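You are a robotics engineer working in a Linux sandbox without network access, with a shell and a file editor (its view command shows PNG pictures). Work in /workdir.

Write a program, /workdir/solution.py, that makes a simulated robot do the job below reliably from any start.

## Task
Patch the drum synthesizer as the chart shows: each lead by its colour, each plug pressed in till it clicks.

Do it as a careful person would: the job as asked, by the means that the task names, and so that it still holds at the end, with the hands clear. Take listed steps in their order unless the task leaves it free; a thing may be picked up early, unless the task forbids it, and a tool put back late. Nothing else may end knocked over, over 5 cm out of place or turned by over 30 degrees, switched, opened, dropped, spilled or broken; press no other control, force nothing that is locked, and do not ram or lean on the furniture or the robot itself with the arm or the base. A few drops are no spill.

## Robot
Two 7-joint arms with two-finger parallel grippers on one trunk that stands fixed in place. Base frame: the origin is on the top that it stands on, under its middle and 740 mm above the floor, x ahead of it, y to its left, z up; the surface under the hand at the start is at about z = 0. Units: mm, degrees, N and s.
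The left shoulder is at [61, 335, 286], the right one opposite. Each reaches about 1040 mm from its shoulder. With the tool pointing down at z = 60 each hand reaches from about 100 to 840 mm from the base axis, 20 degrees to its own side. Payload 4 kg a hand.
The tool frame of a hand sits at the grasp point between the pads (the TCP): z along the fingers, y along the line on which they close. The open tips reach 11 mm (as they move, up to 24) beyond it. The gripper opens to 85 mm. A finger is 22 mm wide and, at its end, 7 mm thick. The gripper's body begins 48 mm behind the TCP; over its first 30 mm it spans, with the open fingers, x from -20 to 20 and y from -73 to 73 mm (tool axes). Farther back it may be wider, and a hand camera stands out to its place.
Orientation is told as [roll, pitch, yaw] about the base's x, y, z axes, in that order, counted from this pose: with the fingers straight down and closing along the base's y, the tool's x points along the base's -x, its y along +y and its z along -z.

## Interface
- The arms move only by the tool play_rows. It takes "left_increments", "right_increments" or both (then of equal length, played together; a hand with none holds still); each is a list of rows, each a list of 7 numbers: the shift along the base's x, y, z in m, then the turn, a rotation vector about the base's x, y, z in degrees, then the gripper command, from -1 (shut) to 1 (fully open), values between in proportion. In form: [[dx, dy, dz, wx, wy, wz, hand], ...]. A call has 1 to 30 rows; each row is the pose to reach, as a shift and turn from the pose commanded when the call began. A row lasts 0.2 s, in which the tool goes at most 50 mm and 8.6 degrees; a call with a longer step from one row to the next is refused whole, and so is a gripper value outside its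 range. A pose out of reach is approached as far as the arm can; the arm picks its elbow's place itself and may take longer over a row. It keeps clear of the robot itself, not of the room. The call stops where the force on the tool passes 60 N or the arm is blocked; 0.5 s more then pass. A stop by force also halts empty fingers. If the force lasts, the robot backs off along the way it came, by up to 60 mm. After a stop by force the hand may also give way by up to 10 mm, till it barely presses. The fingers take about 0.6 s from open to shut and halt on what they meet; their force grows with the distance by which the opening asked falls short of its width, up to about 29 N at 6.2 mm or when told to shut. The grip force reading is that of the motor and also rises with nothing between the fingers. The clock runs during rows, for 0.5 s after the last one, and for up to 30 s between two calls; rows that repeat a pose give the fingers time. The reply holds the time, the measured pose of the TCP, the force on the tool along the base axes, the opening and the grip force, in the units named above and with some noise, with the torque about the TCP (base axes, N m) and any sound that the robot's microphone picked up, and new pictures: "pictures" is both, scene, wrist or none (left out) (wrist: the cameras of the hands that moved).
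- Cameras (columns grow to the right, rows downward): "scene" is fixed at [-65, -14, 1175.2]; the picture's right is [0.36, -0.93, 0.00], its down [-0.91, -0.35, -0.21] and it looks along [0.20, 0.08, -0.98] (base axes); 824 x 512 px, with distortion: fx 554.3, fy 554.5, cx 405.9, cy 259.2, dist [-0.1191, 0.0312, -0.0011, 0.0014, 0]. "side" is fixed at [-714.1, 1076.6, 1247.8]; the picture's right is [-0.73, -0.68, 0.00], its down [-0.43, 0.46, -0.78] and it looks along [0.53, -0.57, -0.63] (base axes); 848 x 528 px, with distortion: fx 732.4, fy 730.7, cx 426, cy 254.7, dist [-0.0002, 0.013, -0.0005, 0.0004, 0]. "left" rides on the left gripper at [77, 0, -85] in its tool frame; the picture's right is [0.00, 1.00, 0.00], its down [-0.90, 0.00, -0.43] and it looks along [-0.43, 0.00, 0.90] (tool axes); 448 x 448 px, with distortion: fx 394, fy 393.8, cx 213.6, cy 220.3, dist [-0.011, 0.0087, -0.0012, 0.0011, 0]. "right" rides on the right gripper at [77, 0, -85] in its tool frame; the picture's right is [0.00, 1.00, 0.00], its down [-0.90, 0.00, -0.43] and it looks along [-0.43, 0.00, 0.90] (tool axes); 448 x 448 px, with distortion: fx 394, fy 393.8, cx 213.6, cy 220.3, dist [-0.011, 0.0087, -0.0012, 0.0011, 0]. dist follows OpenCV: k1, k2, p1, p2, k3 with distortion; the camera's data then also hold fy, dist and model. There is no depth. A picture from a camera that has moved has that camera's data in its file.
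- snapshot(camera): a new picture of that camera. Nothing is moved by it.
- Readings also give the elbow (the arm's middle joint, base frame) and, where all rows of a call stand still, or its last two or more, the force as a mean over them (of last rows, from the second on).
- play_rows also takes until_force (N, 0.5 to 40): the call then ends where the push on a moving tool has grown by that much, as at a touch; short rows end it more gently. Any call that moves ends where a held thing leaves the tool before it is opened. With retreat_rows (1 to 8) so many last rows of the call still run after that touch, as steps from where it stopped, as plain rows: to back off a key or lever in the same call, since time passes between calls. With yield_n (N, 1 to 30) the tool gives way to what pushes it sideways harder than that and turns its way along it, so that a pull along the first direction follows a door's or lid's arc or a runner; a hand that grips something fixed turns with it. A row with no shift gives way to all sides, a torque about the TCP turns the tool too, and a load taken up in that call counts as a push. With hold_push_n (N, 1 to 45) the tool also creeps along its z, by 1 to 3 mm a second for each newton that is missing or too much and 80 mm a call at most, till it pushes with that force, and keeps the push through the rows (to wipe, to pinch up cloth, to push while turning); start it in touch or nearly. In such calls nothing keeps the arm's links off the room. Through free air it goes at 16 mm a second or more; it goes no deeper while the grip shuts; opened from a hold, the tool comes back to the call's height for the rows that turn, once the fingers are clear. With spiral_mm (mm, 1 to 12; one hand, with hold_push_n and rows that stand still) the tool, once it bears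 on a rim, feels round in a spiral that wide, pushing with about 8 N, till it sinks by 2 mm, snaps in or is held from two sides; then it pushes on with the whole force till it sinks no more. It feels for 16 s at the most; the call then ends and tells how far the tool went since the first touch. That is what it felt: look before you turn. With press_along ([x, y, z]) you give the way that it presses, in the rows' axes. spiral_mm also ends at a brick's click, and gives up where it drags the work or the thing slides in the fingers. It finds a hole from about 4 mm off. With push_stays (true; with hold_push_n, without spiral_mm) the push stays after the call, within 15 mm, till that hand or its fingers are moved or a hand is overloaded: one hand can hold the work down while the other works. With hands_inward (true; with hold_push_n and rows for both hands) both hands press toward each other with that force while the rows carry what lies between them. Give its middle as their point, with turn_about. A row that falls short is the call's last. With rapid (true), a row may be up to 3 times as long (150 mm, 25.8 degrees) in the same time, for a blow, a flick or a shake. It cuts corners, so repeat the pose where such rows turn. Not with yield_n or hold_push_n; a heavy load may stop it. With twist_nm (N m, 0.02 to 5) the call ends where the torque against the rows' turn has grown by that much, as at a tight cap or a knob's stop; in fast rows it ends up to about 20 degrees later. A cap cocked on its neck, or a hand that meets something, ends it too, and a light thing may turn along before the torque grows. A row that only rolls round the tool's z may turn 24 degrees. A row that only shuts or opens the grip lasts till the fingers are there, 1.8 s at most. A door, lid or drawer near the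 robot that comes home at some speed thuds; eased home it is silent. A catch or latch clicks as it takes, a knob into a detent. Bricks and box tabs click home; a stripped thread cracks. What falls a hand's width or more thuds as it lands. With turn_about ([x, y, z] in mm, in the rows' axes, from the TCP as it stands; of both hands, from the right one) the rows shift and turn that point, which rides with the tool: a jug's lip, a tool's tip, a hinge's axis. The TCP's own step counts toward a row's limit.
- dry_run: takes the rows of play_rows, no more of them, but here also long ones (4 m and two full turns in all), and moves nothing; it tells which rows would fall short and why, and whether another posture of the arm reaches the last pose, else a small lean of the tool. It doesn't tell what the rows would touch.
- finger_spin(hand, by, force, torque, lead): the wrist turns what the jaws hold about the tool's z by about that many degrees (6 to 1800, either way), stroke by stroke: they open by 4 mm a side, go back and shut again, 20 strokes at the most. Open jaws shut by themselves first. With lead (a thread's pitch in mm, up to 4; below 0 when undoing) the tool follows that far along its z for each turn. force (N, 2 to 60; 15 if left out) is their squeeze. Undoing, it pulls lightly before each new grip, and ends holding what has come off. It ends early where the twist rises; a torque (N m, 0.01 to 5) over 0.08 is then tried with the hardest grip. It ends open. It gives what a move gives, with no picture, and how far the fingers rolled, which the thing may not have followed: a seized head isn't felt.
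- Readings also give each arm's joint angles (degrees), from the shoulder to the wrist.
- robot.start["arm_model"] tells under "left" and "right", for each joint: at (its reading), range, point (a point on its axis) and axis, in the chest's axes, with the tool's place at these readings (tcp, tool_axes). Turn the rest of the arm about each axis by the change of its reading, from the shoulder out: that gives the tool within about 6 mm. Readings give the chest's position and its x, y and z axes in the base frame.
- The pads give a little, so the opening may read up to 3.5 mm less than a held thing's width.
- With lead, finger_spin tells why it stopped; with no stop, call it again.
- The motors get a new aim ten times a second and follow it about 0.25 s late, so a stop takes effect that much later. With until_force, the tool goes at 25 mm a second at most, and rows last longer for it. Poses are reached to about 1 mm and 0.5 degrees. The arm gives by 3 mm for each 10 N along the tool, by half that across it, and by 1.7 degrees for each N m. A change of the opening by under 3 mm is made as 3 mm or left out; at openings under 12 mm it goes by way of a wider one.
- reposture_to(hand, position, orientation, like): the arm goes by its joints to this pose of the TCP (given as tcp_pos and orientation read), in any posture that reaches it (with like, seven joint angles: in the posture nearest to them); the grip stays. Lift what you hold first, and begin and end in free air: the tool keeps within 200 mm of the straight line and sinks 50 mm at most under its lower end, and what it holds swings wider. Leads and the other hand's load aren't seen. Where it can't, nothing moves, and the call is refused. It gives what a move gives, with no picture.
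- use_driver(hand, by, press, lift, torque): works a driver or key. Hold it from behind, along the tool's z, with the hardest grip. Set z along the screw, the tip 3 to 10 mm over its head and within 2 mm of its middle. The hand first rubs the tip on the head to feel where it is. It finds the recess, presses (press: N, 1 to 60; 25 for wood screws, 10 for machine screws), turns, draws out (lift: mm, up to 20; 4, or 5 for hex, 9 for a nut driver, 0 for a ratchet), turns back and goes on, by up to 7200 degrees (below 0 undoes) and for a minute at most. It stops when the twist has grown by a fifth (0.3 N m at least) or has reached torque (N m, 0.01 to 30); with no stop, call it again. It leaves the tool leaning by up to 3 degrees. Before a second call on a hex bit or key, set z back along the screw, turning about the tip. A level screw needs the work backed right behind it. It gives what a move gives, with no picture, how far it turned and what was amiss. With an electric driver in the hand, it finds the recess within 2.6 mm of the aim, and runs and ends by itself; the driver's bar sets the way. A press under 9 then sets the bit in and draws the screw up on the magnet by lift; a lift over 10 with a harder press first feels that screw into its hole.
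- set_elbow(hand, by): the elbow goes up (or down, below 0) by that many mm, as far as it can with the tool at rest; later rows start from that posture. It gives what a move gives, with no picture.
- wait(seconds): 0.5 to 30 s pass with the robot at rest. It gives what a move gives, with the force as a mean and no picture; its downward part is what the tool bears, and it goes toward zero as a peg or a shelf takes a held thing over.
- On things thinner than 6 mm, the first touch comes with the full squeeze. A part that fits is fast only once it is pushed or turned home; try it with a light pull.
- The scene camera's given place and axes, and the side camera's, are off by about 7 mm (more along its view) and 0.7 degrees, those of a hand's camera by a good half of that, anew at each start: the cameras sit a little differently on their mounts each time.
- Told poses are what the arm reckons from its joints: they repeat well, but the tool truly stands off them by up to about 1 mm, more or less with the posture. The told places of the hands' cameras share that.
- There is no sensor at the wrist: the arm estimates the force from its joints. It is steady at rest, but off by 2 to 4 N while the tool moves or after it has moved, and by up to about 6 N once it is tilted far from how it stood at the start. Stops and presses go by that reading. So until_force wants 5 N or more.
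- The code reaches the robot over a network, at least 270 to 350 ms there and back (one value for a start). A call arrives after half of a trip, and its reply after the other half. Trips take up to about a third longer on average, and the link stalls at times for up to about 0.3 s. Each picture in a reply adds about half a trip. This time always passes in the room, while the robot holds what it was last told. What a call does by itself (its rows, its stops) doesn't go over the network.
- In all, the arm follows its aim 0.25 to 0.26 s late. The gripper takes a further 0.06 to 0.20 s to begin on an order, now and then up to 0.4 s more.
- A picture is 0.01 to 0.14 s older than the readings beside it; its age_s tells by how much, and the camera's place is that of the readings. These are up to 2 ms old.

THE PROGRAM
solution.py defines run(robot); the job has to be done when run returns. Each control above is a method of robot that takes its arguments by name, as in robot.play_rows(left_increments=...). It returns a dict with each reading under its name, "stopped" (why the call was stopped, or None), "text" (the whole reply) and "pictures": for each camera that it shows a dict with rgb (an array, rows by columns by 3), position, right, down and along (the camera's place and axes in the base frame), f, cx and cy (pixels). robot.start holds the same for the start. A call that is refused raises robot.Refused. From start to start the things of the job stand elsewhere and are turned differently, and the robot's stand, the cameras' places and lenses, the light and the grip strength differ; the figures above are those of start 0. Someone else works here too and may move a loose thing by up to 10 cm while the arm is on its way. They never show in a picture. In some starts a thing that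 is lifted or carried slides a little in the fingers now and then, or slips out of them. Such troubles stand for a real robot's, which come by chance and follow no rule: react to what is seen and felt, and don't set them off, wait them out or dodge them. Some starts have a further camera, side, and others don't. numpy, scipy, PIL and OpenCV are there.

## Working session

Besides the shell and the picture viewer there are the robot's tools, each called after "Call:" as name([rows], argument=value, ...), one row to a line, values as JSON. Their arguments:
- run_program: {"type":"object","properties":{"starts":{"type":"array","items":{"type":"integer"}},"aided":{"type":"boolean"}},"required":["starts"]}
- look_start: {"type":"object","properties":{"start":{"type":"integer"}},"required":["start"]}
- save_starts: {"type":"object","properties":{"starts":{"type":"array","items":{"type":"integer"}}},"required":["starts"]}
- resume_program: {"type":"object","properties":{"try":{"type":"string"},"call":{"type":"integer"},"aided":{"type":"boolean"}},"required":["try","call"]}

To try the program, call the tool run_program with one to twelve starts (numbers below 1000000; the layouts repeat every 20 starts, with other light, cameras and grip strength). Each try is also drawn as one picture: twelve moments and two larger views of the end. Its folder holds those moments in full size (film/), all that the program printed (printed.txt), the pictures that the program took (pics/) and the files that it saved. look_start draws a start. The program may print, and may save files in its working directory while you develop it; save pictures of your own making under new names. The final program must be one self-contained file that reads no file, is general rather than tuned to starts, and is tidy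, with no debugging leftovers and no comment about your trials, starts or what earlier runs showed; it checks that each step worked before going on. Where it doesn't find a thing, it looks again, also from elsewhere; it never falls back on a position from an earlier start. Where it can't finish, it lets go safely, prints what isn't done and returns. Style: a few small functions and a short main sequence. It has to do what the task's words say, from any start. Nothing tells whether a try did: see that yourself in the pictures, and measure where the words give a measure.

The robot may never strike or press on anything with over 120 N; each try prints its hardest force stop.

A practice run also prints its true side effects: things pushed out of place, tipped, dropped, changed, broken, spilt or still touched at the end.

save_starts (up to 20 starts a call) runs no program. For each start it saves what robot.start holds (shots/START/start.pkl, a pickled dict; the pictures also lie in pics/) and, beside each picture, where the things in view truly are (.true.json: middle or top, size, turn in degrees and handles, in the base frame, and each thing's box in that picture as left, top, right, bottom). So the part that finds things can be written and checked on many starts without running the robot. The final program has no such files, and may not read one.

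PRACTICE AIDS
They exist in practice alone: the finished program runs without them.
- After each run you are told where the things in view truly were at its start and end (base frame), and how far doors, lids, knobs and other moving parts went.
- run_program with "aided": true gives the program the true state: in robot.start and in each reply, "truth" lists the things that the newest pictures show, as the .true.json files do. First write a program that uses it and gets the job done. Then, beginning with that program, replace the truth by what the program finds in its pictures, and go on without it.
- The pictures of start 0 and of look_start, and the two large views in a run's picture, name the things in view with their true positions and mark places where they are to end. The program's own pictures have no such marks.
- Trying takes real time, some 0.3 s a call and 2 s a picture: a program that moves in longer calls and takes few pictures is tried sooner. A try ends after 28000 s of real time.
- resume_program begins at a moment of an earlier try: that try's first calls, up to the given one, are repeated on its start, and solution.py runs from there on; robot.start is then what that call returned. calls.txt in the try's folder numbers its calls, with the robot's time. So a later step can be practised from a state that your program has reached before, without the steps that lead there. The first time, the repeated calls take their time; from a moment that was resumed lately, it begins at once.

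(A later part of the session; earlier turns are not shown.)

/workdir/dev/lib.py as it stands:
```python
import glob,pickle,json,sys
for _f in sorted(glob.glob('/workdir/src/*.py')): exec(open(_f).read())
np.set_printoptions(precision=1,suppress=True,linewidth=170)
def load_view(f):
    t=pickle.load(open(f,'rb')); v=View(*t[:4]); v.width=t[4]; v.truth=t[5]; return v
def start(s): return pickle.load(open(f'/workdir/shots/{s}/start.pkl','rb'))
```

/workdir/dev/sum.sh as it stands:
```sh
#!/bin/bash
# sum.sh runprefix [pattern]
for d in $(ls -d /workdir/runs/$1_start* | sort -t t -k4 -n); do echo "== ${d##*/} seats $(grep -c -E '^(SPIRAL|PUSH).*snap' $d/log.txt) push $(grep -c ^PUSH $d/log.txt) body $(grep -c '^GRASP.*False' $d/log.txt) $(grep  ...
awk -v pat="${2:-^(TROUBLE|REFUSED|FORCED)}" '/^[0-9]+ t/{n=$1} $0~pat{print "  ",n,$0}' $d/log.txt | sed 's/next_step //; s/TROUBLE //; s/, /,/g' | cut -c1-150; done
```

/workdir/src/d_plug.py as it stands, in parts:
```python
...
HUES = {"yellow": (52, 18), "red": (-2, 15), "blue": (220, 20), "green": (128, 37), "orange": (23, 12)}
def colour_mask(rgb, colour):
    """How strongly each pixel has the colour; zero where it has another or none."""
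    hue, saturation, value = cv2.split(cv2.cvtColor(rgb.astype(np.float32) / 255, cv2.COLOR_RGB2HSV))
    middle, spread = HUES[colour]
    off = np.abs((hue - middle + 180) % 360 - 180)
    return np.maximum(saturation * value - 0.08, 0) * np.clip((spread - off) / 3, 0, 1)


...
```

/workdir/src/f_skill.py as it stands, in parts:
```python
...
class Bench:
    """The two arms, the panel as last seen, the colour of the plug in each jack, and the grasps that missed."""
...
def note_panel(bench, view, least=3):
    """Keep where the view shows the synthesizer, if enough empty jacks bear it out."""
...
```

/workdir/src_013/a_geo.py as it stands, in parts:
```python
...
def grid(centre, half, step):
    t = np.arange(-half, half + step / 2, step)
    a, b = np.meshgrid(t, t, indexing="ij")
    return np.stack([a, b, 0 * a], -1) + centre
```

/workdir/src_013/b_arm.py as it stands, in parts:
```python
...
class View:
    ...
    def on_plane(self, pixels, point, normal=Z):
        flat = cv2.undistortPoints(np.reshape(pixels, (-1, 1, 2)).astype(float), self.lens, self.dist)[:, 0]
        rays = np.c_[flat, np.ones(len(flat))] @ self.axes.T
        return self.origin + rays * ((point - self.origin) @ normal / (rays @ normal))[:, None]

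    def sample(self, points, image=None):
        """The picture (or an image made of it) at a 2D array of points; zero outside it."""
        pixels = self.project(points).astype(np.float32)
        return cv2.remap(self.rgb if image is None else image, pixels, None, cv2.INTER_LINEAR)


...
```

Call:
run_program(starts=[8,10,14,15,312,413,516,617,718,819,900,1001], aided=true)

```text
start 8: the program did not end by itself; ended at 55 s after 18 calls; force stops 0; side effects: none; picture: runs/014_start8/film.png
truly, at the start (base frame, mm): yellow patch lead middle [324.0, -303.0, 3.0]; yellow patch plug middle [304.0, -200.0, 6.0], turned 8.0 degrees; yellow patch plug middle [344.0, -200.0, 6.0], turned 2.0 degrees; red patch lead middle [185.0, -311.0, 3.0]; red patch plug middle [166.0, -208.0, 6.0], turned 8.0 degrees; red patch plug middle [206.0, -208.0, 6.0], turned 2.0 degrees; blue patch lead middle [298.0, 421.0, 3.0]; blue patch plug middle [273.0, 319.0, 6.0], turned 162.0 degrees; blue patch plug middle [237.0, 336.0, 6.0], turned 157.0 degrees; green patch lead middle [143.0, 435.0, 3.0]; green patch plug middle [184.0, 339.0, 6.0], turned -161.0 degrees; green patch plug middle [145.0, 331.0, 6.0], turned -166.0 degrees; orange patch lead middle [255.0, -310.0, 3.0]; orange patch plug middle [235.0, -207.0, 6.0], turned 8.0 degrees; orange patch plug middle [275.0, -207.0, 6.0], turned 2.0 degrees; patch chart middle [516.0, 314.0, 133.0], turned -88.0 degrees
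truly, at the end (base frame, mm): yellow patch lead middle [324.0, -303.0, 3.0]; yellow patch plug middle [304.0, -200.0, 6.0], turned 8.0 degrees; yellow patch plug middle [344.0, -200.0, 6.0], turned 2.0 degrees; red patch lead middle [185.0, -311.0, 3.0]; red patch plug middle [166.0, -208.0, 6.0], turned 8.0 degrees; red patch plug middle [206.0, -208.0, 6.0], turned 2.0 degrees; blue patch lead middle [298.0, 421.0, 3.0]; blue patch plug middle [273.0, 319.0, 6.0], turned 162.0 degrees; blue patch plug middle [237.0, 336.0, 6.0], turned 157.0 degrees; green patch lead middle [143.0, 435.0, 3.0]; green patch plug middle [184.0, 339.0, 6.0], turned -161.0 degrees; green patch plug middle [145.0, 331.0, 6.0], turned -166.0 degrees; orange patch lead middle [255.0, -310.0, 3.0]; orange patch plug middle [235.0, -207.0, 6.0], turned 8.0 degrees; orange patch plug middle [275.0, -207.0, 6.0], turned 2.0 degrees; drum synthesizer middle [237.0, 71.0, 32.0], turned -89.0 degrees

start 10: the program ran to its end; ended at 964 s after 459 calls; force stops 0; side effects: none; picture: runs/014_start10/film.png
truly, at the start (base frame, mm): yellow patch lead middle [323.0, -310.0, 3.0]; yellow patch plug middle [303.0, -207.0, 6.0], turned 9.0 degrees; yellow patch plug middle [343.0, -207.0, 6.0], turned 2.0 degrees; red patch lead middle [187.0, -309.0, 3.0]; red patch plug middle [167.0, -206.0, 6.0], turned 8.0 degrees; red patch plug middle [207.0, -206.0, 6.0], turned 2.0 degrees; blue patch lead middle [248.0, 454.0, 3.0]; blue patch plug middle [279.0, 355.0, 6.0], turned -159.0 degrees; blue patch plug middle [240.0, 349.0, 6.0], turned -169.0 degrees; green patch lead middle [189.0, 418.0, 3.0]; green patch plug middle [181.0, 313.0, 6.0], turned 167.0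 degrees; green patch plug middle [143.0, 326.0, 6.0], turned 164.0 degrees; orange patch lead middle [255.0, -310.0, 3.0]; orange patch plug middle [235.0, -207.0, 6.0], turned 8.0 degrees; orange patch plug middle [275.0, -207.0, 6.0], turned 2.0 degrees; patch chart middle [548.0, 276.0, 133.0], turned -80.0 degrees
truly, at the end (base frame, mm): yellow patch lead middle [225.0, 150.0, 78.0]; yellow patch plug middle [220.0, 85.0, 61.0], turned -92.0 degrees; yellow patch plug middle [306.0, 166.0, 61.0], turned 5.0 degrees; red patch lead middle [224.0, 62.0, 73.0]; red patch plug middle [262.0, 185.0, 61.0], turned 10.0 degrees; red patch plug middle [222.0, -33.0, 61.0], turned -89.0 degrees; blue patch lead middle [189.0, 66.0, 93.0]; blue patch plug middle [177.0, -14.0, 61.0], turned -93.0 degrees; blue patch plug middle [285.0, 116.0, 61.0], turned 12.0 degrees; green patch lead middle [187.0, 70.0, 95.0]; green patch plug middle [241.0, 135.0, 61.0], turned -168.0 degrees; green patch plug middle [243.0, 17.0, 61.0], turned 85.0 degrees; orange patch lead middle [199.0, -32.0, 91.0]; orange patch plug middle [199.0, 36.0, 63.0], turned 10.0 degrees; orange patch plug middle [201.0, -83.0, 61.0], turned -90.0 degrees; patch chart middle [548.0, 276.0, 133.0], turned -80.0 degrees
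All leads are patched.

start 14: the program ran to its end; ended at 1192 s after 545 calls; force stops 0; side effects: none; picture: runs/014_start14/film.png
truly, at the start (base frame, mm): yellow patch lead middle [323.0, -310.0, 3.0]; yellow patch plug middle [303.0, -207.0, 6.0], turned 8.0 degrees; yellow patch plug middle [343.0, -207.0, 6.0], turned 2.0 degrees; red patch lead middle [187.0, -309.0, 3.0]; red patch plug middle [167.0, -206.0, 6.0], turned 8.0 degrees; red patch plug middle [207.0, -206.0, 6.0], turned 2.0 degrees; blue patch lead middle [234.0, 468.0, 3.0]; blue patch plug middle [271.0, 371.0, 6.0], turned -162.0 degrees; blue patch plug middle [232.0, 364.0, 6.0], turned -168.0 degrees; green patch lead middle [161.0, 461.0, 3.0]; green patch plug middle [181.0, 358.0, 6.0], turned -173.0 degrees; green patch plug middle [141.0, 358.0, 6.0], turned -178.0 degrees; orange patch lead middle [255.0, -307.0, 3.0]; orange patch plug middle [234.0, -204.0, 6.0], turned 9.0 degrees; orange patch plug middle [274.0, -203.0, 6.0], turned 3.0 degrees; grey brush tray middle [515.0, -365.0, 11.0], turned -90.0 degrees
truly, at the end (base frame, mm): yellow patch lead middle [186.0, 149.0, 75.0]; yellow patch plug middle [247.0, 212.0, 61.0], turned 14.0 degrees; yellow patch plug middle [204.0, 101.0, 62.0], turned -88.0 degrees; red patch lead middle [196.0, 101.0, 90.0]; red patch plug middle [199.0, 209.0, 61.0], turned -164.0 degrees; red patch plug middle [257.0, -4.0, 61.0], turned 102.0 degrees; blue patch lead middle [181.0, 77.0, 100.0]; blue patch plug middle [209.0, -6.0, 61.0], turned -99.0 degrees; blue patch plug middle [249.0, 158.0, 61.0], turned 15.0 degrees; green patch lead middle [180.0, 86.0, 105.0]; green patch plug middle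 [255.0, 50.0, 61.0], turned -92.0 degrees; green patch plug middle [202.0, 155.0, 61.0], turned 18.0 degrees; orange patch lead middle [185.0, -20.0, 119.0]; orange patch plug middle [260.0, -58.0, 61.0], turned -92.0 degrees; orange patch plug middle [207.0, 48.0, 61.0], turned 5.0 degrees; patch chart middle [543.0, 297.0, 133.0], turned -98.0 degrees
All leads are patched.

start 15: the program ran to its end; ended at 1272 s after 579 calls; force stops 0; side effects: none; picture: runs/014_start15/film.png
truly, at the start (base frame, mm): yellow patch lead middle [323.0, -310.0, 3.0]; yellow patch plug middle [303.0, -207.0, 6.0], turned 9.0 degrees; yellow patch plug middle [343.0, -207.0, 6.0], turned 2.0 degrees; red patch lead middle [187.0, -319.0, 3.0]; red patch plug middle [165.0, -216.0, 6.0], turned 9.0 degrees; red patch plug middle [205.0, -216.0, 6.0], turned 3.0 degrees; blue patch lead middle [209.0, 466.0, 3.0]; blue patch plug middle [258.0, 373.0, 6.0], turned -158.0 degrees; blue patch plug middle [220.0, 361.0, 6.0], turned -161.0 degrees; green patch lead middle [167.0, 461.0, 3.0]; green patch plug middle [181.0, 356.0, 6.0], turned 178.0 degrees; green patch plug middle [141.0, 360.0, 6.0], turned 177.0 degrees; orange patch lead middle [255.0, -310.0, 3.0]; orange patch plug middle [235.0, -207.0, 6.0], turned 8.0 degrees; orange patch plug middle [275.0, -207.0, 6.0], turned 2.0 degrees; grey brush tray middle [515.0, -365.0, 11.0], turned -90.0 degrees
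truly, at the end (base frame, mm): yellow patch lead middle [181.0, 151.0, 79.0]; yellow patch plug middle [198.0, 81.0, 61.0], turned -91.0 degrees; yellow patch plug middle [250.0, 187.0, 61.0], turned 6.0 degrees; red patch lead middle [187.0, 67.0, 97.0]; red patch plug middle [242.0, -29.0, 61.0], turned -87.0 degrees; red patch plug middle [202.0, 189.0, 61.0], turned 57.0 degrees; blue patch lead middle [173.0, 66.0, 108.0]; blue patch plug middle [194.0, -27.0, 62.0], turned -144.0 degrees; blue patch plug middle [248.0, 133.0, 61.0], turned -3.0 degrees; green patch lead middle [251.0, 58.0, 82.0]; green patch plug middle [200.0, 135.0, 61.0], turned -175.0 degrees; green patch plug middle [244.0, 25.0, 61.0], turned 164.0 degrees; orange patch lead middle [168.0, -40.0, 113.0]; orange patch plug middle [240.0, -83.0, 61.0], turned -89.0 degrees; orange patch plug middle [196.0, 27.0, 61.0], turned 6.0 degrees; patch chart middle [551.0, 272.0, 133.0], turned -94.0 degrees
All leads are patched.

start 312: the program ran to its end; ended at 1552 s after 717 calls; force stops 0; side effects: none; picture: runs/014_start312/film.png
truly, at the start (base frame, mm): yellow patch lead middle [323.0, -251.0, 3.0]; yellow patch plug middle [304.0, -147.0, 6.0], turned 5.0 degrees; yellow patch plug middle [344.0, -148.0, 6.0], turned 0.0 degrees; red patch lead middle [195.0, -267.0, 3.0]; red patch plug middle [165.0, -167.0, 6.0], turned 25.0 degrees; red patch plug middle [204.0, -161.0, 6.0], turned 11.0 degrees; blue patch lead middle [296.0, 521.0, 3.0]; blue patch plug middle [265.0, 421.0, 6.0], turned 159.0 degrees; blue patch plug middle [230.0, 440.0, 6.0], turned 154.0 degrees; green patch lead middle [183.0, 476.0, 3.0]; green patch plug middle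 [202.0, 373.0, 6.0], turned -173.0 degrees; green patch plug middle [162.0, 373.0, 6.0], turned -178.0 degrees; orange patch lead middle [258.0, -260.0, 3.0]; orange patch plug middle [235.0, -156.0, 6.0], turned 4.0 degrees; orange patch plug middle [275.0, -156.0, 6.0], turned 2.0 degrees; patch chart middle [515.0, 321.0, 133.0], turned -91.0 degrees
truly, at the end (base frame, mm): yellow patch lead middle [169.0, 216.0, 77.0]; yellow patch plug middle [189.0, 148.0, 61.0], turned -83.0 degrees; yellow patch plug middle [235.0, 256.0, 61.0], turned 3.0 degrees; red patch lead middle [198.0, 143.0, 90.0]; red patch plug middle [188.0, 255.0, 62.0], turned -28.0 degrees; red patch plug middle [238.0, 40.0, 61.0], turned -93.0 degrees; blue patch lead middle [183.0, 109.0, 79.0]; blue patch plug middle [236.0, 202.0, 61.0], turned 5.0 degrees; blue patch plug middle [190.0, 40.0, 61.0], turned -90.0 degrees; green patch lead middle [165.0, 123.0, 107.0]; green patch plug middle [238.0, 94.0, 61.0], turned -84.0 degrees; green patch plug middle [188.0, 202.0, 61.0], turned 21.0 degrees; orange patch lead middle [165.0, 24.0, 90.0]; orange patch plug middle [239.0, -14.0, 61.0], turned -86.0 degrees; orange patch plug middle [190.0, 94.0, 61.0], turned 31.0 degrees; patch chart middle [515.0, 321.0, 133.0], turned -91.0 degrees
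All leads are patched.

start 413: the program ran to its end; ended at 991 s after 474 calls; force stops 0; side effects: none; picture: runs/014_start413/film.png
truly, at the start (base frame, mm): yellow patch lead middle [323.0, -291.0, 3.0]; yellow patch plug middle [309.0, -187.0, 6.0], turned 5.0 degrees; yellow patch plug middle [349.0, -190.0, 6.0], turned -1.0 degrees; red patch lead middle [170.0, -296.0, 3.0]; red patch plug middle [162.0, -191.0, 6.0], turned 1.0 degrees; red patch plug middle [202.0, -196.0, 6.0], turned -5.0 degrees; blue patch lead middle [252.0, 492.0, 3.0]; blue patch plug middle [257.0, 388.0, 6.0], turned 179.0 degrees; blue patch plug middle [218.0, 394.0, 6.0], turned 174.0 degrees; green patch lead middle [161.0, 461.0, 3.0]; green patch plug middle [181.0, 359.0, 6.0], turned -173.0 degrees; green patch plug middle [141.0, 359.0, 6.0], turned -178.0 degrees; orange patch lead middle [248.0, -306.0, 3.0]; orange patch plug middle [234.0, -202.0, 6.0], turned 5.0 degrees; orange patch plug middle [274.0, -204.0, 6.0], turned -1.0 degrees; grey brush tray middle [515.0, -365.0, 11.0], turned -90.0 degrees
truly, at the end (base frame, mm): yellow patch lead middle [202.0, 162.0, 78.0]; yellow patch plug middle [217.0, 93.0, 61.0], turned -88.0 degrees; yellow patch plug middle [279.0, 193.0, 61.0], turned 0.0 degrees; red patch lead middle [202.0, 79.0, 96.0]; red patch plug middle [249.0, -21.0, 61.0], turned -92.0 degrees; red patch plug middle [231.0, 200.0, 61.0], turned 7.0 degrees; blue patch lead middle [191.0, 69.0, 97.0]; blue patch plug middle [202.0, -14.0, 61.0], turned -92.0 degrees; blue patch plug middle [272.0, 140.0, 61.0], turned 13.0 degrees; green patch lead middle [193.0, 72.0, 102.0]; green patch plug middle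 [257.0, 33.0, 61.0], turned -90.0 degrees; green patch plug middle [224.0, 146.0, 61.0], turned 16.0 degrees; orange patch lead middle [176.0, -26.0, 118.0]; orange patch plug middle [242.0, -74.0, 61.0], turned -90.0 degrees; orange patch plug middle [210.0, 40.0, 61.0], turned 3.0 degrees; patch chart middle [556.0, 295.0, 133.0], turned -84.0 degrees
All leads are patched.

start 516: the program ran to its end; ended at 983 s after 455 calls; force stops 1, the hardest at 60 N; side effects: none; picture: runs/014_start516/film.png
truly, at the start (base frame, mm): yellow patch lead middle [322.0, -321.0, 3.0]; yellow patch plug middle [306.0, -217.0, 6.0], turned 5.0 degrees; yellow patch plug middle [346.0, -219.0, 6.0], turned 0.0 degrees; red patch lead middle [186.0, -309.0, 3.0]; red patch plug middle [167.0, -206.0, 6.0], turned 8.0 degrees; red patch plug middle [207.0, -206.0, 6.0], turned 2.0 degrees; blue patch lead middle [282.0, 459.0, 3.0]; blue patch plug middle [279.0, 354.0, 6.0], turned 175.0 degrees; blue patch plug middle [240.0, 363.0, 6.0], turned 170.0 degrees; green patch lead middle [194.0, 416.0, 3.0]; green patch plug middle [192.0, 312.0, 6.0], turned 175.0 degrees; green patch plug middle [153.0, 320.0, 6.0], turned 170.0 degrees; orange patch lead middle [253.0, -294.0, 3.0]; orange patch plug middle [234.0, -190.0, 6.0], turned 7.0 degrees; orange patch plug middle [274.0, -191.0, 6.0], turned 1.0 degrees; patch chart middle [513.0, 323.0, 133.0], turned -95.0 degrees
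truly, at the end (base frame, mm): yellow patch lead middle [189.0, 180.0, 80.0]; yellow patch plug middle [209.0, 110.0, 61.0], turned -91.0 degrees; yellow patch plug middle [261.0, 216.0, 61.0], turned 2.0 degrees; red patch lead middle [196.0, 98.0, 97.0]; blue patch lead middle [185.0, 86.0, 98.0]; green patch lead middle [212.0, 88.0, 91.0]; green patch plug middle [211.0, 164.0, 61.0], turned 9.0 degrees; green patch plug middle [255.0, 54.0, 61.0], turned -89.0 degrees; orange patch lead middle [178.0, -12.0, 109.0]; orange patch plug middle [251.0, -54.0, 61.0], turned -91.0 degrees; orange patch plug middle [207.0, 56.0, 61.0], turned 8.0 degrees; patch chart middle [513.0, 323.0, 133.0], turned -95.0 degrees; grey brush tray middle [515.0, -365.0, 11.0], turned -90.0 degrees
All leads are patched.

start 617: the program ran to its end; ended at 1030 s after 474 calls; force stops 0; side effects: none; picture: runs/014_start617/film.png
truly, at the start (base frame, mm): yellow patch lead middle [317.0, -321.0, 3.0]; yellow patch plug middle [307.0, -215.0, 6.0], turned -2.0 degrees; yellow patch plug middle [347.0, -220.0, 6.0], turned -5.0 degrees; red patch lead middle [187.0, -307.0, 3.0]; red patch plug middle [165.0, -204.0, 6.0], turned 11.0 degrees; red patch plug middle [205.0, -203.0, 6.0], turned 4.0 degrees; blue patch lead middle [246.0, 493.0, 3.0]; blue patch plug middle [256.0, 389.0, 6.0], turned -178.0 degrees; blue patch plug middle [217.0, 393.0, 6.0], turned 177.0 degrees; green patch lead middle [144.0, 422.0, 3.0]; green patch plug middle [183.0, 325.0, 6.0], turned -162.0 degrees; green patch plug middle [144.0, 317.0, 6.0], turned -167.0 degrees; orange patch lead middle [253.0, -310.0, 3.0]; orange patch plug middle [235.0, -207.0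, 6.0], turned 7.0 degrees; orange patch plug middle [275.0, -207.0, 6.0], turned 2.0 degrees; patch chart middle [545.0, 288.0, 133.0], turned -81.0 degrees
truly, at the end (base frame, mm): yellow patch lead middle [148.0, 141.0, 72.0]; yellow patch plug middle [189.0, 81.0, 61.0], turned -87.0 degrees; yellow patch plug middle [198.0, 199.0, 61.0], turned 14.0 degrees; red patch lead middle [185.0, 65.0, 88.0]; red patch plug middle [152.0, 183.0, 61.0], turned 3.0 degrees; red patch plug middle [270.0, -4.0, 61.0], turned -89.0 degrees; blue patch lead middle [176.0, 54.0, 85.0]; blue patch plug middle [225.0, -21.0, 61.0], turned -89.0 degrees; blue patch plug middle [216.0, 148.0, 61.0], turned 22.0 degrees; green patch lead middle [165.0, 62.0, 95.0]; green patch plug middle [252.0, 46.0, 61.0], turned -87.0 degrees; green patch plug middle [170.0, 132.0, 61.0], turned 14.0 degrees; orange patch lead middle [214.0, -48.0, 78.0]; orange patch plug middle [207.0, 30.0, 61.0], turned 1.0 degrees; orange patch plug middle [288.0, -55.0, 61.0], turned -91.0 degrees; patch chart middle [545.0, 288.0, 133.0], turned -81.0 degrees
All leads are patched.

start 718: the program ran to its end; ended at 949 s after 451 calls; force stops 0; side effects: none; picture: runs/014_start718/film.png
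truly, at the start (base frame, mm): yellow patch lead middle [323.0, -310.0, 3.0]; yellow patch plug middle [303.0, -207.0, 6.0], turned 8.0 degrees; yellow patch plug middle [343.0, -207.0, 6.0], turned 2.0 degrees; red patch lead middle [175.0, -303.0, 3.0]; red patch plug middle [161.0, -200.0, 6.0], turned 7.0 degrees; red patch plug middle [200.0, -201.0, 6.0], turned 0.0 degrees; blue patch lead middle [302.0, 457.0, 3.0]; blue patch plug middle [280.0, 355.0, 6.0], turned 164.0 degrees; blue patch plug middle [243.0, 371.0, 6.0], turned 159.0 degrees; green patch lead middle [184.0, 437.0, 3.0]; green patch plug middle [204.0, 334.0, 6.0], turned -173.0 degrees; green patch plug middle [164.0, 334.0, 6.0], turned -178.0 degrees; orange patch lead middle [242.0, -294.0, 3.0]; orange patch plug middle [231.0, -190.0, 6.0], turned 0.0 degrees; orange patch plug middle [271.0, -194.0, 6.0], turned -4.0 degrees; grey brush tray middle [515.0, -365.0, 11.0], turned -90.0 degrees
truly, at the end (base frame, mm): yellow patch lead middle [158.0, 92.0, 73.0]; yellow patch plug middle [199.0, 169.0, 61.0], turned 3.0 degrees; yellow patch plug middle [194.0, 51.0, 61.0], turned -87.0 degrees; red patch lead middle [208.0, 42.0, 81.0]; red patch plug middle [154.0, 151.0, 61.0], turned 5.0 degrees; red patch plug middle [279.0, -32.0, 61.0], turned -85.0 degrees; blue patch lead middle [180.0, 25.0, 83.0]; blue patch plug middle [234.0, -50.0, 61.0], turned -102.0 degrees; blue patch plug middle [219.0, 118.0, 61.0], turned 19.0 degrees; green patch lead middle [171.0, 30.0, 95.0]; green patch plug middle [259.0, 18.0, 61.0], turned -90.0 degrees; green patch plug middle [174.0, 101.0, 61.0], turned 18.0 degrees; orange patch lead middle [232.0, -32.0, 79.0]; orange patch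 plug middle [214.0, 0.0, 62.0], turned 9.0 degrees; orange patch plug middle [299.0, -82.0, 61.0], turned -93.0 degrees; patch chart middle [558.0, 290.0, 133.0], turned -87.0 degrees
All leads are patched.

start 819: the program ran to its end; ended at 981 s after 455 calls; force stops 0; side effects: none; picture: runs/014_start819/film.png
truly, at the start (base frame, mm): yellow patch lead middle [324.0, -260.0, 3.0]; yellow patch plug middle [303.0, -157.0, 6.0], turned 7.0 degrees; yellow patch plug middle [343.0, -157.0, 6.0], turned 2.0 degrees; red patch lead middle [189.0, -255.0, 3.0]; red patch plug middle [163.0, -153.0, 6.0], turned 11.0 degrees; red patch plug middle [203.0, -151.0, 6.0], turned 5.0 degrees; blue patch lead middle [235.0, 510.0, 3.0]; blue patch plug middle [276.0, 414.0, 6.0], turned -160.0 degrees; blue patch plug middle [238.0, 405.0, 6.0], turned -166.0 degrees; green patch lead middle [140.0, 491.0, 3.0]; green patch plug middle [184.0, 396.0, 6.0], turned -158.0 degrees; green patch plug middle [146.0, 386.0, 6.0], turned -163.0 degrees; orange patch lead middle [256.0, -247.0, 3.0]; orange patch plug middle [233.0, -144.0, 6.0], turned 11.0 degrees; orange patch plug middle [272.0, -143.0, 6.0], turned 5.0 degrees; patch chart middle [522.0, 340.0, 133.0], turned -80.0 degrees
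truly, at the end (base frame, mm): yellow patch lead middle [190.0, 196.0, 68.0]; yellow patch plug middle [196.0, 132.0, 61.0], turned -86.0 degrees; yellow patch plug middle [262.0, 230.0, 61.0], turned 3.0 degrees; red patch lead middle [189.0, 114.0, 81.0]; red patch plug middle [214.0, 238.0, 61.0], turned 3.0 degrees; red patch plug middle [225.0, 18.0, 61.0], turned -93.0 degrees; blue patch lead middle [178.0, 109.0, 84.0]; blue patch plug middle [178.0, 25.0, 61.0], turned -99.0 degrees; blue patch plug middle [253.0, 177.0, 61.0], turned 16.0 degrees; green patch lead middle [169.0, 114.0, 90.0]; green patch plug middle [234.0, 71.0, 61.0], turned -91.0 degrees; green patch plug middle [205.0, 185.0, 61.0], turned 18.0 degrees; orange patch lead middle [150.0, 13.0, 97.0]; orange patch plug middle [216.0, -36.0, 61.0], turned -92.0 degrees; orange patch plug middle [187.0, 79.0, 61.0], turned 7.0 degrees; patch chart middle [522.0, 340.0, 133.0], turned -80.0 degrees
All leads are patched.

start 900: the program ran to its end; ended at 1165 s after 531 calls; force stops 0; side effects: none; picture: runs/014_start900/film.png
truly, at the start (base frame, mm): yellow patch lead middle [351.0, -323.0, 3.0]; yellow patch plug middle [308.0, -228.0, 6.0], turned 21.0 degrees; yellow patch plug middle [347.0, -219.0, 6.0], turned 16.0 degrees; red patch lead middle [186.0, -303.0, 3.0]; red patch plug middle [164.0, -200.0, 6.0], turned 10.0 degrees; red patch plug middle [204.0, -199.0, 6.0], turned 4.0 degrees; blue patch lead middle [259.0, 496.0, 3.0]; blue patch plug middle [280.0, 393.0, 6.0], turned -172.0 degrees; blue patch plug middle [240.0, 393.0, 6.0], turned -177.0 degrees; green patch lead middle [163.0, 448.0, 3.0]; green patch plug middle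 [185.0, 346.0, 6.0], turned -172.0 degrees; green patch plug middle [145.0, 345.0, 6.0], turned -177.0 degrees; orange patch lead middle [256.0, -309.0, 3.0]; orange patch plug middle [232.0, -207.0, 6.0], turned 10.0 degrees; orange patch plug middle [272.0, -205.0, 6.0], turned 4.0 degrees; grey brush tray middle [515.0, -365.0, 11.0], turned -90.0 degrees
truly, at the end (base frame, mm): yellow patch lead middle [144.0, 129.0, 70.0]; yellow patch plug middle [176.0, 65.0, 61.0], turned -86.0 degrees; yellow patch plug middle [202.0, 180.0, 61.0], turned 8.0 degrees; red patch lead middle [172.0, 48.0, 76.0]; red patch plug middle [154.0, 171.0, 61.0], turned 7.0 degrees; red patch plug middle [244.0, -31.0, 61.0], turned -92.0 degrees; blue patch lead middle [156.0, 39.0, 89.0]; blue patch plug middle [197.0, -41.0, 61.0], turned -98.0 degrees; blue patch plug middle [212.0, 127.0, 61.0], turned 17.0 degrees; green patch lead middle [154.0, 48.0, 102.0]; green patch plug middle [234.0, 22.0, 61.0], turned -87.0 degrees; green patch plug middle [165.0, 118.0, 61.0], turned 21.0 degrees; orange patch lead middle [217.0, -34.0, 85.0]; orange patch plug middle [186.0, 12.0, 61.0], turned 9.0 degrees; orange patch plug middle [255.0, -84.0, 61.0], turned -90.0 degrees; patch chart middle [528.0, 327.0, 133.0], turned -91.0 degrees
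All leads are patched.

start 1001: the program ran to its end; ended at 1019 s after 474 calls; force stops 1, the hardest at 60 N; side effects: none; picture: runs/014_start1001/film.png
truly, at the start (base frame, mm): yellow patch lead middle [323.0, -310.0, 3.0]; yellow patch plug middle [303.0, -207.0, 6.0], turned 9.0 degrees; yellow patch plug middle [343.0, -207.0, 6.0], turned 2.0 degrees; red patch lead middle [187.0, -309.0, 3.0]; red patch plug middle [167.0, -206.0, 6.0], turned 8.0 degrees; red patch plug middle [207.0, -206.0, 6.0], turned 2.0 degrees; blue patch lead middle [243.0, 447.0, 3.0]; blue patch plug middle [267.0, 345.0, 6.0], turned -171.0 degrees; blue patch plug middle [227.0, 343.0, 6.0], turned -176.0 degrees; green patch lead middle [157.0, 453.0, 3.0]; green patch plug middle [185.0, 353.0, 6.0], turned -168.0 degrees; green patch plug middle [146.0, 349.0, 6.0], turned -173.0 degrees; orange patch lead middle [255.0, -310.0, 3.0]; orange patch plug middle [235.0, -207.0, 6.0], turned 8.0 degrees; orange patch plug middle [275.0, -207.0, 6.0], turned 2.0 degrees; patch chart middle [510.0, 294.0, 133.0], turned -89.0 degrees
truly, at the end (base frame, mm): yellow patch lead middle [138.0, 120.0, 75.0]; yellow patch plug middle [175.0, 59.0, 61.0], turned -85.0 degrees; yellow patch plug middle [194.0, 175.0, 61.0], turned 6.0 degrees; red patch lead middle [165.0, 43.0, 95.0]; red patch plug middle [248.0, -34.0, 61.0], turned -91.0 degrees; red patch plug middle [148.0, 163.0, 61.0], turned 9.0 degrees; blue patch lead middle [163.0, 40.0, 89.0]; blue patch plug middle [202.0, -46.0, 61.0], turned -92.0 degrees; blue patch plug middle [208.0, 123.0, 61.0], turned 9.0 degrees; green patch lead middle [152.0, 41.0, 104.0]; green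 patch plug middle [234.0, 18.0, 61.0], turned -90.0 degrees; green patch plug middle [161.0, 111.0, 61.0], turned 19.0 degrees; orange patch lead middle [216.0, -35.0, 91.0]; orange patch plug middle [188.0, 7.0, 62.0], turned 12.0 degrees; orange patch plug middle [262.0, -86.0, 61.0], turned -107.0 degrees; patch chart middle [510.0, 294.0, 133.0], turned -89.0 degrees
All leads are patched.
```

```bash
cd /workdir; dev/sum.sh 014; echo; ls runs/014_start8; cat runs/014_start8/printed.txt; tail -5 runs/014_start8/log.txt | cut -c1-250; tail -5 runs/014_start8/calls.txt | cut -c1-200
```

```text
== 014_start10 seats 10 push 0 body 0 CHECK[4,11]  All leads are patched.
   164 REFUSED patch_lead/attempt/next_step/next_step/carry_second/park/travel reposture_to it found no way there; nothing moved
   164 red it found no way there; nothing moved
== 014_start1001 seats 10 push 2 body 0 CHECK[4,11]  All leads are patched.
== 014_start14 seats 11 push 1 body 0 CHECK[4,11]  All leads are patched.
   70 FORCED ('yellow',1,0,1,'left')
   181 FORCED ('red',0,1,0,'right')
== 014_start15 seats 11 push 2 body 0 CHECK[4,11]  All leads are patched.
   162 FORCED ('red',0,1,1,'right')
   287 FORCED ('blue',1,0,0,'left')
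   421 FORCED ('green',1,1,0,'right')
== 014_start312 seats 11 push 9 body 0 CHECK[1,4,11] CHECK[4,11]  All leads are patched.
   176 red the plug did not click
   191 red the plug did not click
   206 red the plug did not click
   208 red the right arm fell short: None
   217 red the jacks are not where they were
   231 red the plug did not click
   245 red the plug did not click
   259 red the plug did not click
   634 red the plug did not click
   649 red the plug did not click
   664 red the plug did not click
   679 red the plug did not click
   694 red the plug did not click
== 014_start413 seats 10 push 0 body 0 CHECK[4,11]  All leads are patched.
== 014_start516 seats 10 push 2 body 0 CHECK[4,11]  All leads are patched.
== 014_start617 seats 10 push 0 body 0 CHECK[4,11]  All leads are patched.
== 014_start718 seats 10 push 0 body 0 CHECK[4]  All leads are patched.
== 014_start8 seats 0 push 0 body 0  
== 014_start819 seats 10 push 2 body 0 CHECK[4,11]  All leads are patched.
== 014_start900 seats 10 push 0 body 0 CHECK[4,11]  All leads are patched.
   387 orange no plug of the lead was found within reach
   408 orange no plug of the lead was found within reach
   431 orange no plug of the lead was found within reach
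   509 orange the plug did not click

calls.txt
film
film.png
log.txt
pics
printed.txt
solution.py
v001.pkl
v001.png
v003.pkl
v003.png
v005.pkl
v005.png
v006.pkl
v006.png
v008.pkl
v008.png
v010.pkl
v010.png
v012.pkl
v012.png
v015.pkl
v015.png
v018.pkl
v018.png
14 t42 <genexpr>/look_from/travel r p[309.4, 79.6, 329.7] F[1, 1, 0] w85.2 q[34, 29, -43, 71, 19, 87, -74]
15 t43 look_from/_logged_look/look r p[309.8, 79.5, 329.8] F[1, 1, 0] w85.2 q[34, 29, -43, 71, 19, 87, -74]
16 t48 look_from/park/travel r p[540.3, -380.1, 449.9] F[1, 1, -1] w85.2 q[-24, 30, -42, 46, 21, 109, -7]
17 t54 find_lead/look_from/travel l p[289.5, -170.0, 300.0] F[-3, -1, 1] w85.2 q[24, 28, -53, 88, 17, 51, 14]
18 t55 look_from/_logged_look/look l p[289.8, -169.8, 300.2] F[-3, -1, 1] w85.2 q[24, 28, -53, 88, 17, 51, 14]
14 42.2 s reposture_to
15 43.4 s play_rows
16 48.4 s reposture_to
17 53.6 s reposture_to
18 54.9 s play_rows
```

```bash
cd /workdir && cat > dev/t14.py <<'E'
exec(open('/workdir/dev/lib.py').read())
import time,resource
log=lambda *a:0
class R: pass
r=R(); r.start=start(8); b=Bench(r)
v=load_view('/workdir/runs/014_start8/v015.pkl'); print(note_panel(b,v,5),b.panel.centre)
v=load_view('/workdir/runs/014_start8/v018.pkl')
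t0=time.time()
for col in HUES:
    m=colour_mask(v.rgb,col); 
    mid=v.on_plane([224,190],0*Z)[0]
    spots=np.r_[mid[:2],6]+grid(0,330,2.0); n=(cv2.blur(v.sample(spots,m),(3,3))>0.06).sum(); print(col,n, (m>0.06).mean())
E
python3 dev/t14.py; free -g; nproc
```

```text
True [212.6  70.4  50. ]
yellow 34001 0.6457818478954082
red 923 0.010373485331632654
blue 0 0.0001096141581632653
green 0 0.0
orange 7033 0.12702287946428573
               total        used        free      shared  buff/cache   available
Mem:               3           0           3           0           0           3
Swap:              0           0           0
2
```

View /workdir/runs/014_start8/v018.png

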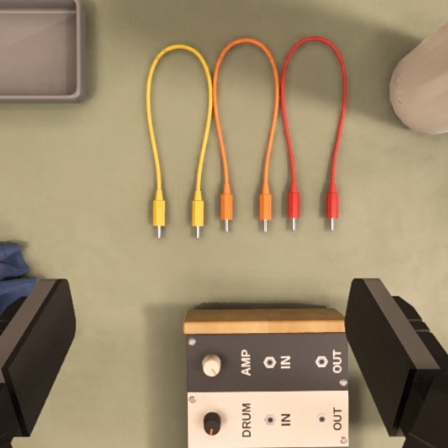

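```bash
cd /workdir && cat dev/show.sh; dev/show.sh runs/014_start312 164 262 170 | sed 's/next_step\///; s/attempt\///' | head -130
```

```text
#!/bin/bash
# show.sh rundir from to
grep -v '^ ' /workdir/runs/$1/log.txt | sed 's/_logged_look\///; s/array//g; s/np.int64//g; s/, /,/g' | cut -c1-${4:-300} | sed -n "${2:-1},${3:-\$}p"grep: /workdir/runs/runs/014_start312/log.txt: No such file or directory
```

```bash
cd /workdir && awk '/^[0-9]+ t/{n=$1} n>=164 && n<=222' runs/014_start312/log.txt | sed 's/_logged_look\///; s/next_step\///; s/attempt\///; s/patch_lead\///; s/, /,/g; s/ q\[[^]]*\]//g' | cut -c1-210
```

```text
164 t336 carry_second/park l p[340.1,379.4,300.4] F[2,1,-9] w24.1
165 t341 carry_second/park/travel l p[380.3,480.0,379.9] F[0,-1,-1] w24.1
166 t343 carry_second/move r p[263.3,137.0,219.7] F[2,1,0] w11.9
167 t344 carry_second/look r p[263.5,136.9,219.8] F[2,1,0] w11.9
PANEL 7 [0.0,-0.2,0.0] -0.03
168 t346 plug_in/aim/move r p[206.1,244.6,184.6] F[2,0,0] w11.9
169 t348 plug_in/aim/move r p[207.1,245.5,139.5] F[1,0,0] w11.9
170 t349 aim/look r p[207.1,245.5,139.8] F[1,0,0] w11.9
AIM 1 [0,0,0] 3 [-0.7,-0.3,0.0]
171 t351 plug_in/aim/move r p[206.3,244.5,139.7] F[2,1,0] w11.9
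172 t352 plug_in/move r p[205.5,244.8,107.2] F[1,1,2] w11.9
173 t354 plug_in/move r p[206.5,245.1,97.9] F[0,0,1] w11.9
174 t360 next_step/plug_in r p[206.9,244.8,81.9] F[1,0,3] w11.9 stopped in row 10 (right hand): it sank and bears again,or is held from two sides; the commanded pose is now the measured one
SPIRAL [-0.4,0.3,-12.7] None
175 t364 next_step/plug_in r p[207.2,244.7,79.8] F[1,-2,4] w11.9 stopped in row 15 (right hand): the force on the tool changed by as much as was asked; the commanded pose now lies on the row's line,as far along
PUSH [-0.2,0.2,-14.8] None
176 t367 next_step/plug_in r p[207.5,244.9,139.4] F[2,-1,0] w11.9
TROUBLE next_step red the plug did not click
177 t-1 side
178 t369 carry_second/move r p[262.8,136.7,218.8] F[2,0,0] w11.9
179 t371 carry_second/look r p[262.7,136.9,218.7] F[1,0,0] w11.9
PANEL 7 [-0.9,-0.4,0.0] 0.14
180 t373 plug_in/aim/move r p[205.2,244.6,185.2] F[3,-2,1] w11.9
181 t374 plug_in/aim/move r p[205.6,244.9,139.2] F[2,0,1] w11.9
182 t376 aim/look r p[205.7,244.9,139.4] F[2,0,1] w11.9
AIM 1 [0,0,0] 3 [-0.4,-0.2,0.0]
183 t377 plug_in/aim/move r p[205.7,244.9,139.4] F[2,0,1] w11.9
184 t379 plug_in/move r p[203.9,220.4,140.2] F[1,0,-1] w11.9
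185 t380 plug_in/move r p[203.3,221.1,106.6] F[1,0,3] w11.9
186 t382 plug_in/move r p[203.7,221.9,98.5] F[2,0,2] w11.9
187 t384 plug_in/move r p[207.1,260.3,99.6] F[1,0,0] w11.9
188 t385 plug_in/move r p[204.5,244.4,98.4] F[0,-1,1] w11.9
189 t390 next_step/plug_in r p[205.7,244.8,80.6] F[0,-1,2] w11.9 stopped in row 10 (right hand): it sank and bears again,or is held from two sides; the commanded pose is now the measured one
SPIRAL [-0.2,0.3,-14.1] None
190 t393 next_step/plug_in r p[205.6,244.6,79.2] F[1,-1,3] w11.9 stopped in row 15 (right hand): the force on the tool changed by as much as was asked; the commanded pose now lies on the row's line,as far along
PUSH [-0.4,0.2,-15.4] None
191 t396 next_step/plug_in r p[206.0,244.7,138.6] F[0,0,-1] w11.9
TROUBLE next_step red the plug did not click
192 t-1 side
193 t399 carry_second/move r p[262.1,136.7,219.7] F[1,0,0] w11.9
194 t400 carry_second/look r p[262.1,136.6,219.8] F[1,0,0] w11.9
PANEL 7 [-0.0,-0.2,0.0] 0.12
195 t402 plug_in/aim/move r p[205.5,244.5,184.0] F[1,0,0] w11.9
196 t404 plug_in/aim/move r p[205.5,244.5,140.3] F[1,0,4] w11.9
197 t405 aim/look r p[205.6,244.5,140.0] F[0,0,4] w11.9
AIM 1 [0,0,0] 3 [-0.1,0.2,0.0]
198 t406 plug_in/aim/move r p[204.4,244.6,139.9] F[2,0,2] w11.9
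199 t408 plug_in/move r p[206.9,268.5,139.7] F[2,-2,0] w11.9
200 t410 plug_in/move r p[206.4,267.7,106.7] F[1,2,1] w11.9
201 t411 plug_in/move r p[206.6,268.2,98.5] F[1,0,2] w11.9
202 t413 plug_in/move r p[204.6,229.4,98.9] F[1,1,1] w11.9
203 t414 plug_in/move r p[204.7,243.9,98.4] F[1,-2,1] w11.9
204 t421 next_step/plug_in r p[205.9,244.0,78.7] F[0,-2,2] w11.9 stopped in row 10 (right hand): it sank and bears again,or is held from two sides; the commanded pose is now the measured one
SPIRAL [-0.6,-0.0,-15.9] None
205 t425 next_step/plug_in r p[206.2,244.2,77.7] F[1,-1,2] w11.9 stopped in row 14 (right hand): the force on the tool changed by as much as was asked; the commanded pose now lies on the row's line,as far along
PUSH [-0.5,0.2,-16.8] None
206 t427 next_step/plug_in r p[207.3,240.3,126.5] F[1,-3,-14] w12.9
TROUBLE next_step red the plug did not click
207 t-1 side
208 t430 carry_second/move r p[259.2,140.6,224.6] F[-1,2,-10] w16.3
TROUBLE next_step red the right arm fell short: None
209 t-1 side
210 t432 carry_second/move r p[263.3,135.6,219.2] F[0,-1,-13] w16.0
211 t433 carry_second/look r p[263.1,135.8,219.0] F[1,-2,-13] w16.0
PANEL 1 [-162.4,-75.6,0.0] 25.73
212 t435 plug_in/aim/move r p[204.8,243.8,183.9] F[1,-2,-12] w13.3
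213 t437 plug_in/aim/move r p[207.3,244.9,145.2] F[2,0,0] w11.9
214 t439 aim/look r p[207.0,244.8,146.4] F[1,1,0] w11.9
215 t441 plug_in/aim/move r p[220.3,215.3,164.9] F[1,0,0] w11.9
216 t442 aim/look r p[220.2,215.5,164.9] F[1,0,0] w11.9
217 t444 plug_in/aim r p[220.1,215.1,214.8] F[-1,-1,0] w11.9
TROUBLE next_step red the jacks are not where they were
218 t-1 side
219 t446 carry_second/move r p[262.3,136.6,219.9] F[0,-1,1] w11.9
220 t447 carry_second/look r p[262.3,136.6,220.0] F[0,-1,1] w11.9
PANEL 9 [0.7,12.6,0.0] 3.67
221 t450 plug_in/aim/move r p[197.4,255.8,184.7] F[1,-1,2] w11.9
222 t451 plug_in/aim/move r p[196.6,255.1,140.0] F[1,1,0] w11.9
```

```bash
cd /workdir && grep -n -E '^(AIM|SPIRAL|PUSH|OFFER)' runs/014_start312/log.txt | sed 's/, /,/g' | awk 'NR>=8' | tail -42 | cut -c1-100; ls runs/014_start312/ | grep -E '^(v1[67]|s)' | tr '\n' ' '
```

```text
286:SPIRAL [-0.9,1.4,-0.9] None
296:AIM 1 [0,0,0] 3 [-0.2,-0.1,0.0]
304:SPIRAL [1.9,-0.9,-4.8] None
360:OFFER 0 [0.9,-1.6,-1.5] [-0.0,-0.0,0.0]
392:AIM 9 [0,0,0] 5 [-1.3,-0.2,0.0]
397:SPIRAL [-0.8,-0.3,-15.1] snap
404:OFFER 0 [0.4,13.9,-0.8] [-0.0,0.0,0.0]
420:AIM 2 [0,0,0] 4 [-0.4,0.4,0.0]
425:SPIRAL [-0.6,-0.4,-15.2] snap
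476:OFFER 0 [0.9,-2.4,-1.6] [-0.0,0.0,0.0]
508:AIM 6 [0,0,0] 4 [-1.0,-0.0,0.0]
513:SPIRAL [-1.1,-0.0,-15.6] snap
522:OFFER 0 [0.4,6.4,-0.6] [-0.0,0.0,0.0]
538:AIM 3 [0,0,0] 3 [-0.3,0.2,0.0]
543:SPIRAL [-1.6,-0.4,-14.5] snap
569:OFFER 0 [0.6,-3.5,-1.1] [-0.0,-0.0,0.0]
601:AIM 10 [0,0,0] 2 [-0.8,0.5,0.0]
606:SPIRAL [-0.8,-0.3,-15.5] snap
613:OFFER 0 [1.1,4.9,-1.9] [-0.0,0.0,0.0]
629:AIM 7 [0,0,0] 2 [-0.7,0.7,0.0]
634:SPIRAL [-0.7,-0.4,-15.3] snap
688:AIM 8 [0,0,0] 2 [-0.7,-0.3,0.0]
693:SPIRAL [0.9,0.1,-14.4] snap
700:OFFER 0 [-1.0,4.7,1.7] [-0.1,-0.5,0.1]
716:AIM 1 [0,0,0] 1 [-0.4,0.1,0.0]
721:SPIRAL [0.1,0.1,-10.7] None
723:PUSH [-0.5,0.4,-14.3] None
733:AIM 1 [0,0,0] 1 [-0.2,0.4,0.0]
741:SPIRAL [-0.4,-0.2,-14.0] None
743:PUSH [-0.6,0.1,-14.5] None
753:AIM 1 [0,0,0] 1 [-0.3,-0.0,0.0]
761:SPIRAL [-0.7,0.0,-13.9] None
763:PUSH [-0.8,0.1,-14.4] None
773:AIM 1 [0,0,0] 1 [-0.2,0.0,0.0]
781:SPIRAL [-0.8,0.1,-13.9] None
783:PUSH [-0.8,0.1,-14.4] None
793:AIM 1 [0,0,0] 1 [-0.5,0.1,0.0]
801:SPIRAL [-0.3,-0.2,-13.8] None
803:PUSH [-0.3,-0.1,-14.3] None
813:AIM 1 [0,0,0] 1 [-0.2,0.1,0.0]
821:SPIRAL [-0.6,0.5,-13.1] None
823:PUSH [-0.4,0.5,-16.9] snap
s176.png s191.png s206.png s208.png s217.png s231.png s245.png s259.png s634.png s649.png s664.png s679.png s694.png solution.py v167.pkl v167.png v170.pkl v170.png v179.pkl v179.png 
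```

```bash
cd /workdir && for r in runs/013_start* runs/014_start*; do awk -v r=${r##*/} '/^AIM/{j=$2} /^SPIRAL/{s=$0} /^PUSH/{print r,"jack",j,s,$0}' $r/log.txt; done | sed 's/, /,/g' | grep -v 312; for r in 516 1001; do grep -B4 -A2 -E 'force (on the tool )?(passed|passes)|60 N|over' runs/014_start$r/log.txt | sed 's/_logged_look\///; s/next_step\///; s/, /,/g; s/ q\[[^]]*\]//g' | grep -v bring_over | cut -c1-260 | head -12; done
```

```text
013_start11 jack 5 SPIRAL [0.0,-0.2,-13.0] None PUSH [0.2,-0.4,-16.5] snap
013_start14 jack 10 SPIRAL [-0.2,-0.2,-10.1] None PUSH [-1.1,0.3,-15.1] snap
013_start14 jack 7 SPIRAL [0.2,-0.3,-12.0] None PUSH [-0.1,-0.4,-13.1] None
013_start14 jack 7 SPIRAL [-0.0,0.1,-13.2] None PUSH [-0.1,-0.1,-13.9] None
013_start14 jack 7 SPIRAL [0.2,-0.5,-14.1] None PUSH [0.1,-0.4,-14.1] None
013_start14 jack 7 SPIRAL [-0.1,-0.2,-14.4] None PUSH [-0.1,-0.2,-14.8] None
013_start14 jack 7 SPIRAL [0.1,-0.6,-13.3] None PUSH [0.2,-0.5,-14.5] None
013_start14 jack 7 SPIRAL [-0.3,-0.4,-14.9] None PUSH [-0.3,-0.3,-14.7] None
013_start5 jack 1 SPIRAL [-0.4,0.9,-10.3] None PUSH [-0.7,1.3,-14.3] snap
013_start7 jack 0 SPIRAL [-0.7,0.4,-10.2] None PUSH [-0.6,0.6,-14.8] snap
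014_start1001 jack 0 SPIRAL [-0.5,0.2,-11.6] None PUSH [-0.2,0.3,-18.3] snap
014_start1001 jack 7 SPIRAL [-1.0,-0.6,-11.1] None PUSH [-0.9,-1.0,-15.2] snap
014_start14 jack 8 SPIRAL [2.3,0.0,-9.5] None PUSH [3.2,0.3,-18.1] snap
014_start15 jack 1 SPIRAL [-0.8,0.5,-12.1] None PUSH [-0.8,0.5,-15.5] snap
014_start15 jack 9 SPIRAL [0.8,0.4,-10.4] None PUSH [0.9,-0.0,-18.0] snap
014_start516 jack 5 SPIRAL [-0.1,0.2,-10.6] None PUSH [0.0,0.5,-17.9] snap
014_start516 jack 0 SPIRAL [-0.1,0.1,-10.4] None PUSH [0.5,0.8,-17.8] snap
014_start819 jack 1 SPIRAL [1.4,-0.1,-9.2] None PUSH [1.6,0.1,-15.3] snap
014_start819 jack 3 SPIRAL [1.3,0.0,-11.4] None PUSH [1.4,-0.1,-17.2] snap
28 t74 lift_lead/move l p[309.0,-192.9,200.2] F[0,0,1] w3.1
29 t77 lift_lead/move l p[390.1,-150.3,389.8] F[0,0,-1] w3.1
30 t81 lift_lead/move l p[401.7,-22.7,388.4] F[1,-2,2] w3.1
31 t83 lift_lead/move r p[490.0,-179.5,479.6] F[0,0,0] w85.0
32 t84 hand_over/move r p[490.0,-179.9,498.8] F[-1,0,-1] w32.4
33 t87 hand_over/move r p[434.9,-39.8,508.9] F[1,-1,1] w32.4
34 t88 hand_over/look r p[434.8,-40.0,509.1] F[1,-1,1] w32.4
OFFER 0 [-0.3,-1.9,0.5] [-0.0,0.0,0.0]
35 t90 hand_over/move r p[402.7,-42.6,468.1] F[1,0,0] w32.4
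36 t91 hand_over/move r p[383.3,-42.3,429.0] F[1,2,0] w32.4
37 t93 hand_over/grip r p[383.3,-42.2,429.0] F[1,1,0] w12.1
38 t99 hand_over/grip l p[401.8,-22.7,388.3] F[1,-2,2] w24.2
28 t80 lift_lead/move l p[302.5,-181.9,200.2] F[0,0,0] w3.1
29 t82 lift_lead/move l p[390.2,-149.9,389.5] F[0,2,1] w3.1
30 t87 lift_lead/move l p[402.2,-22.9,388.8] F[1,0,0] w3.1
31 t89 lift_lead/move r p[490.0,-180.4,480.1] F[1,0,0] w85.2
32 t91 hand_over/move r p[489.9,-180.5,498.3] F[0,-1,2] w31.7
33 t93 hand_over/move r p[436.0,-38.9,509.5] F[1,0,1] w31.7
34 t94 hand_over/look r p[436.0,-39.2,509.7] F[1,0,1] w31.7
OFFER 0 [1.0,-1.4,-1.8] [-0.0,0.0,0.0]
35 t96 hand_over/move r p[404.3,-41.4,465.4] F[1,-1,2] w31.7
36 t97 hand_over/move r p[385.8,-42.3,427.8] F[2,-1,1] w31.7
37 t99 hand_over/grip r p[385.8,-42.1,428.1] F[1,-1,1] w12.0
38 t101 hand_over/grip l p[402.2,-22.8,388.6] F[1,-1,0] w24.0
```

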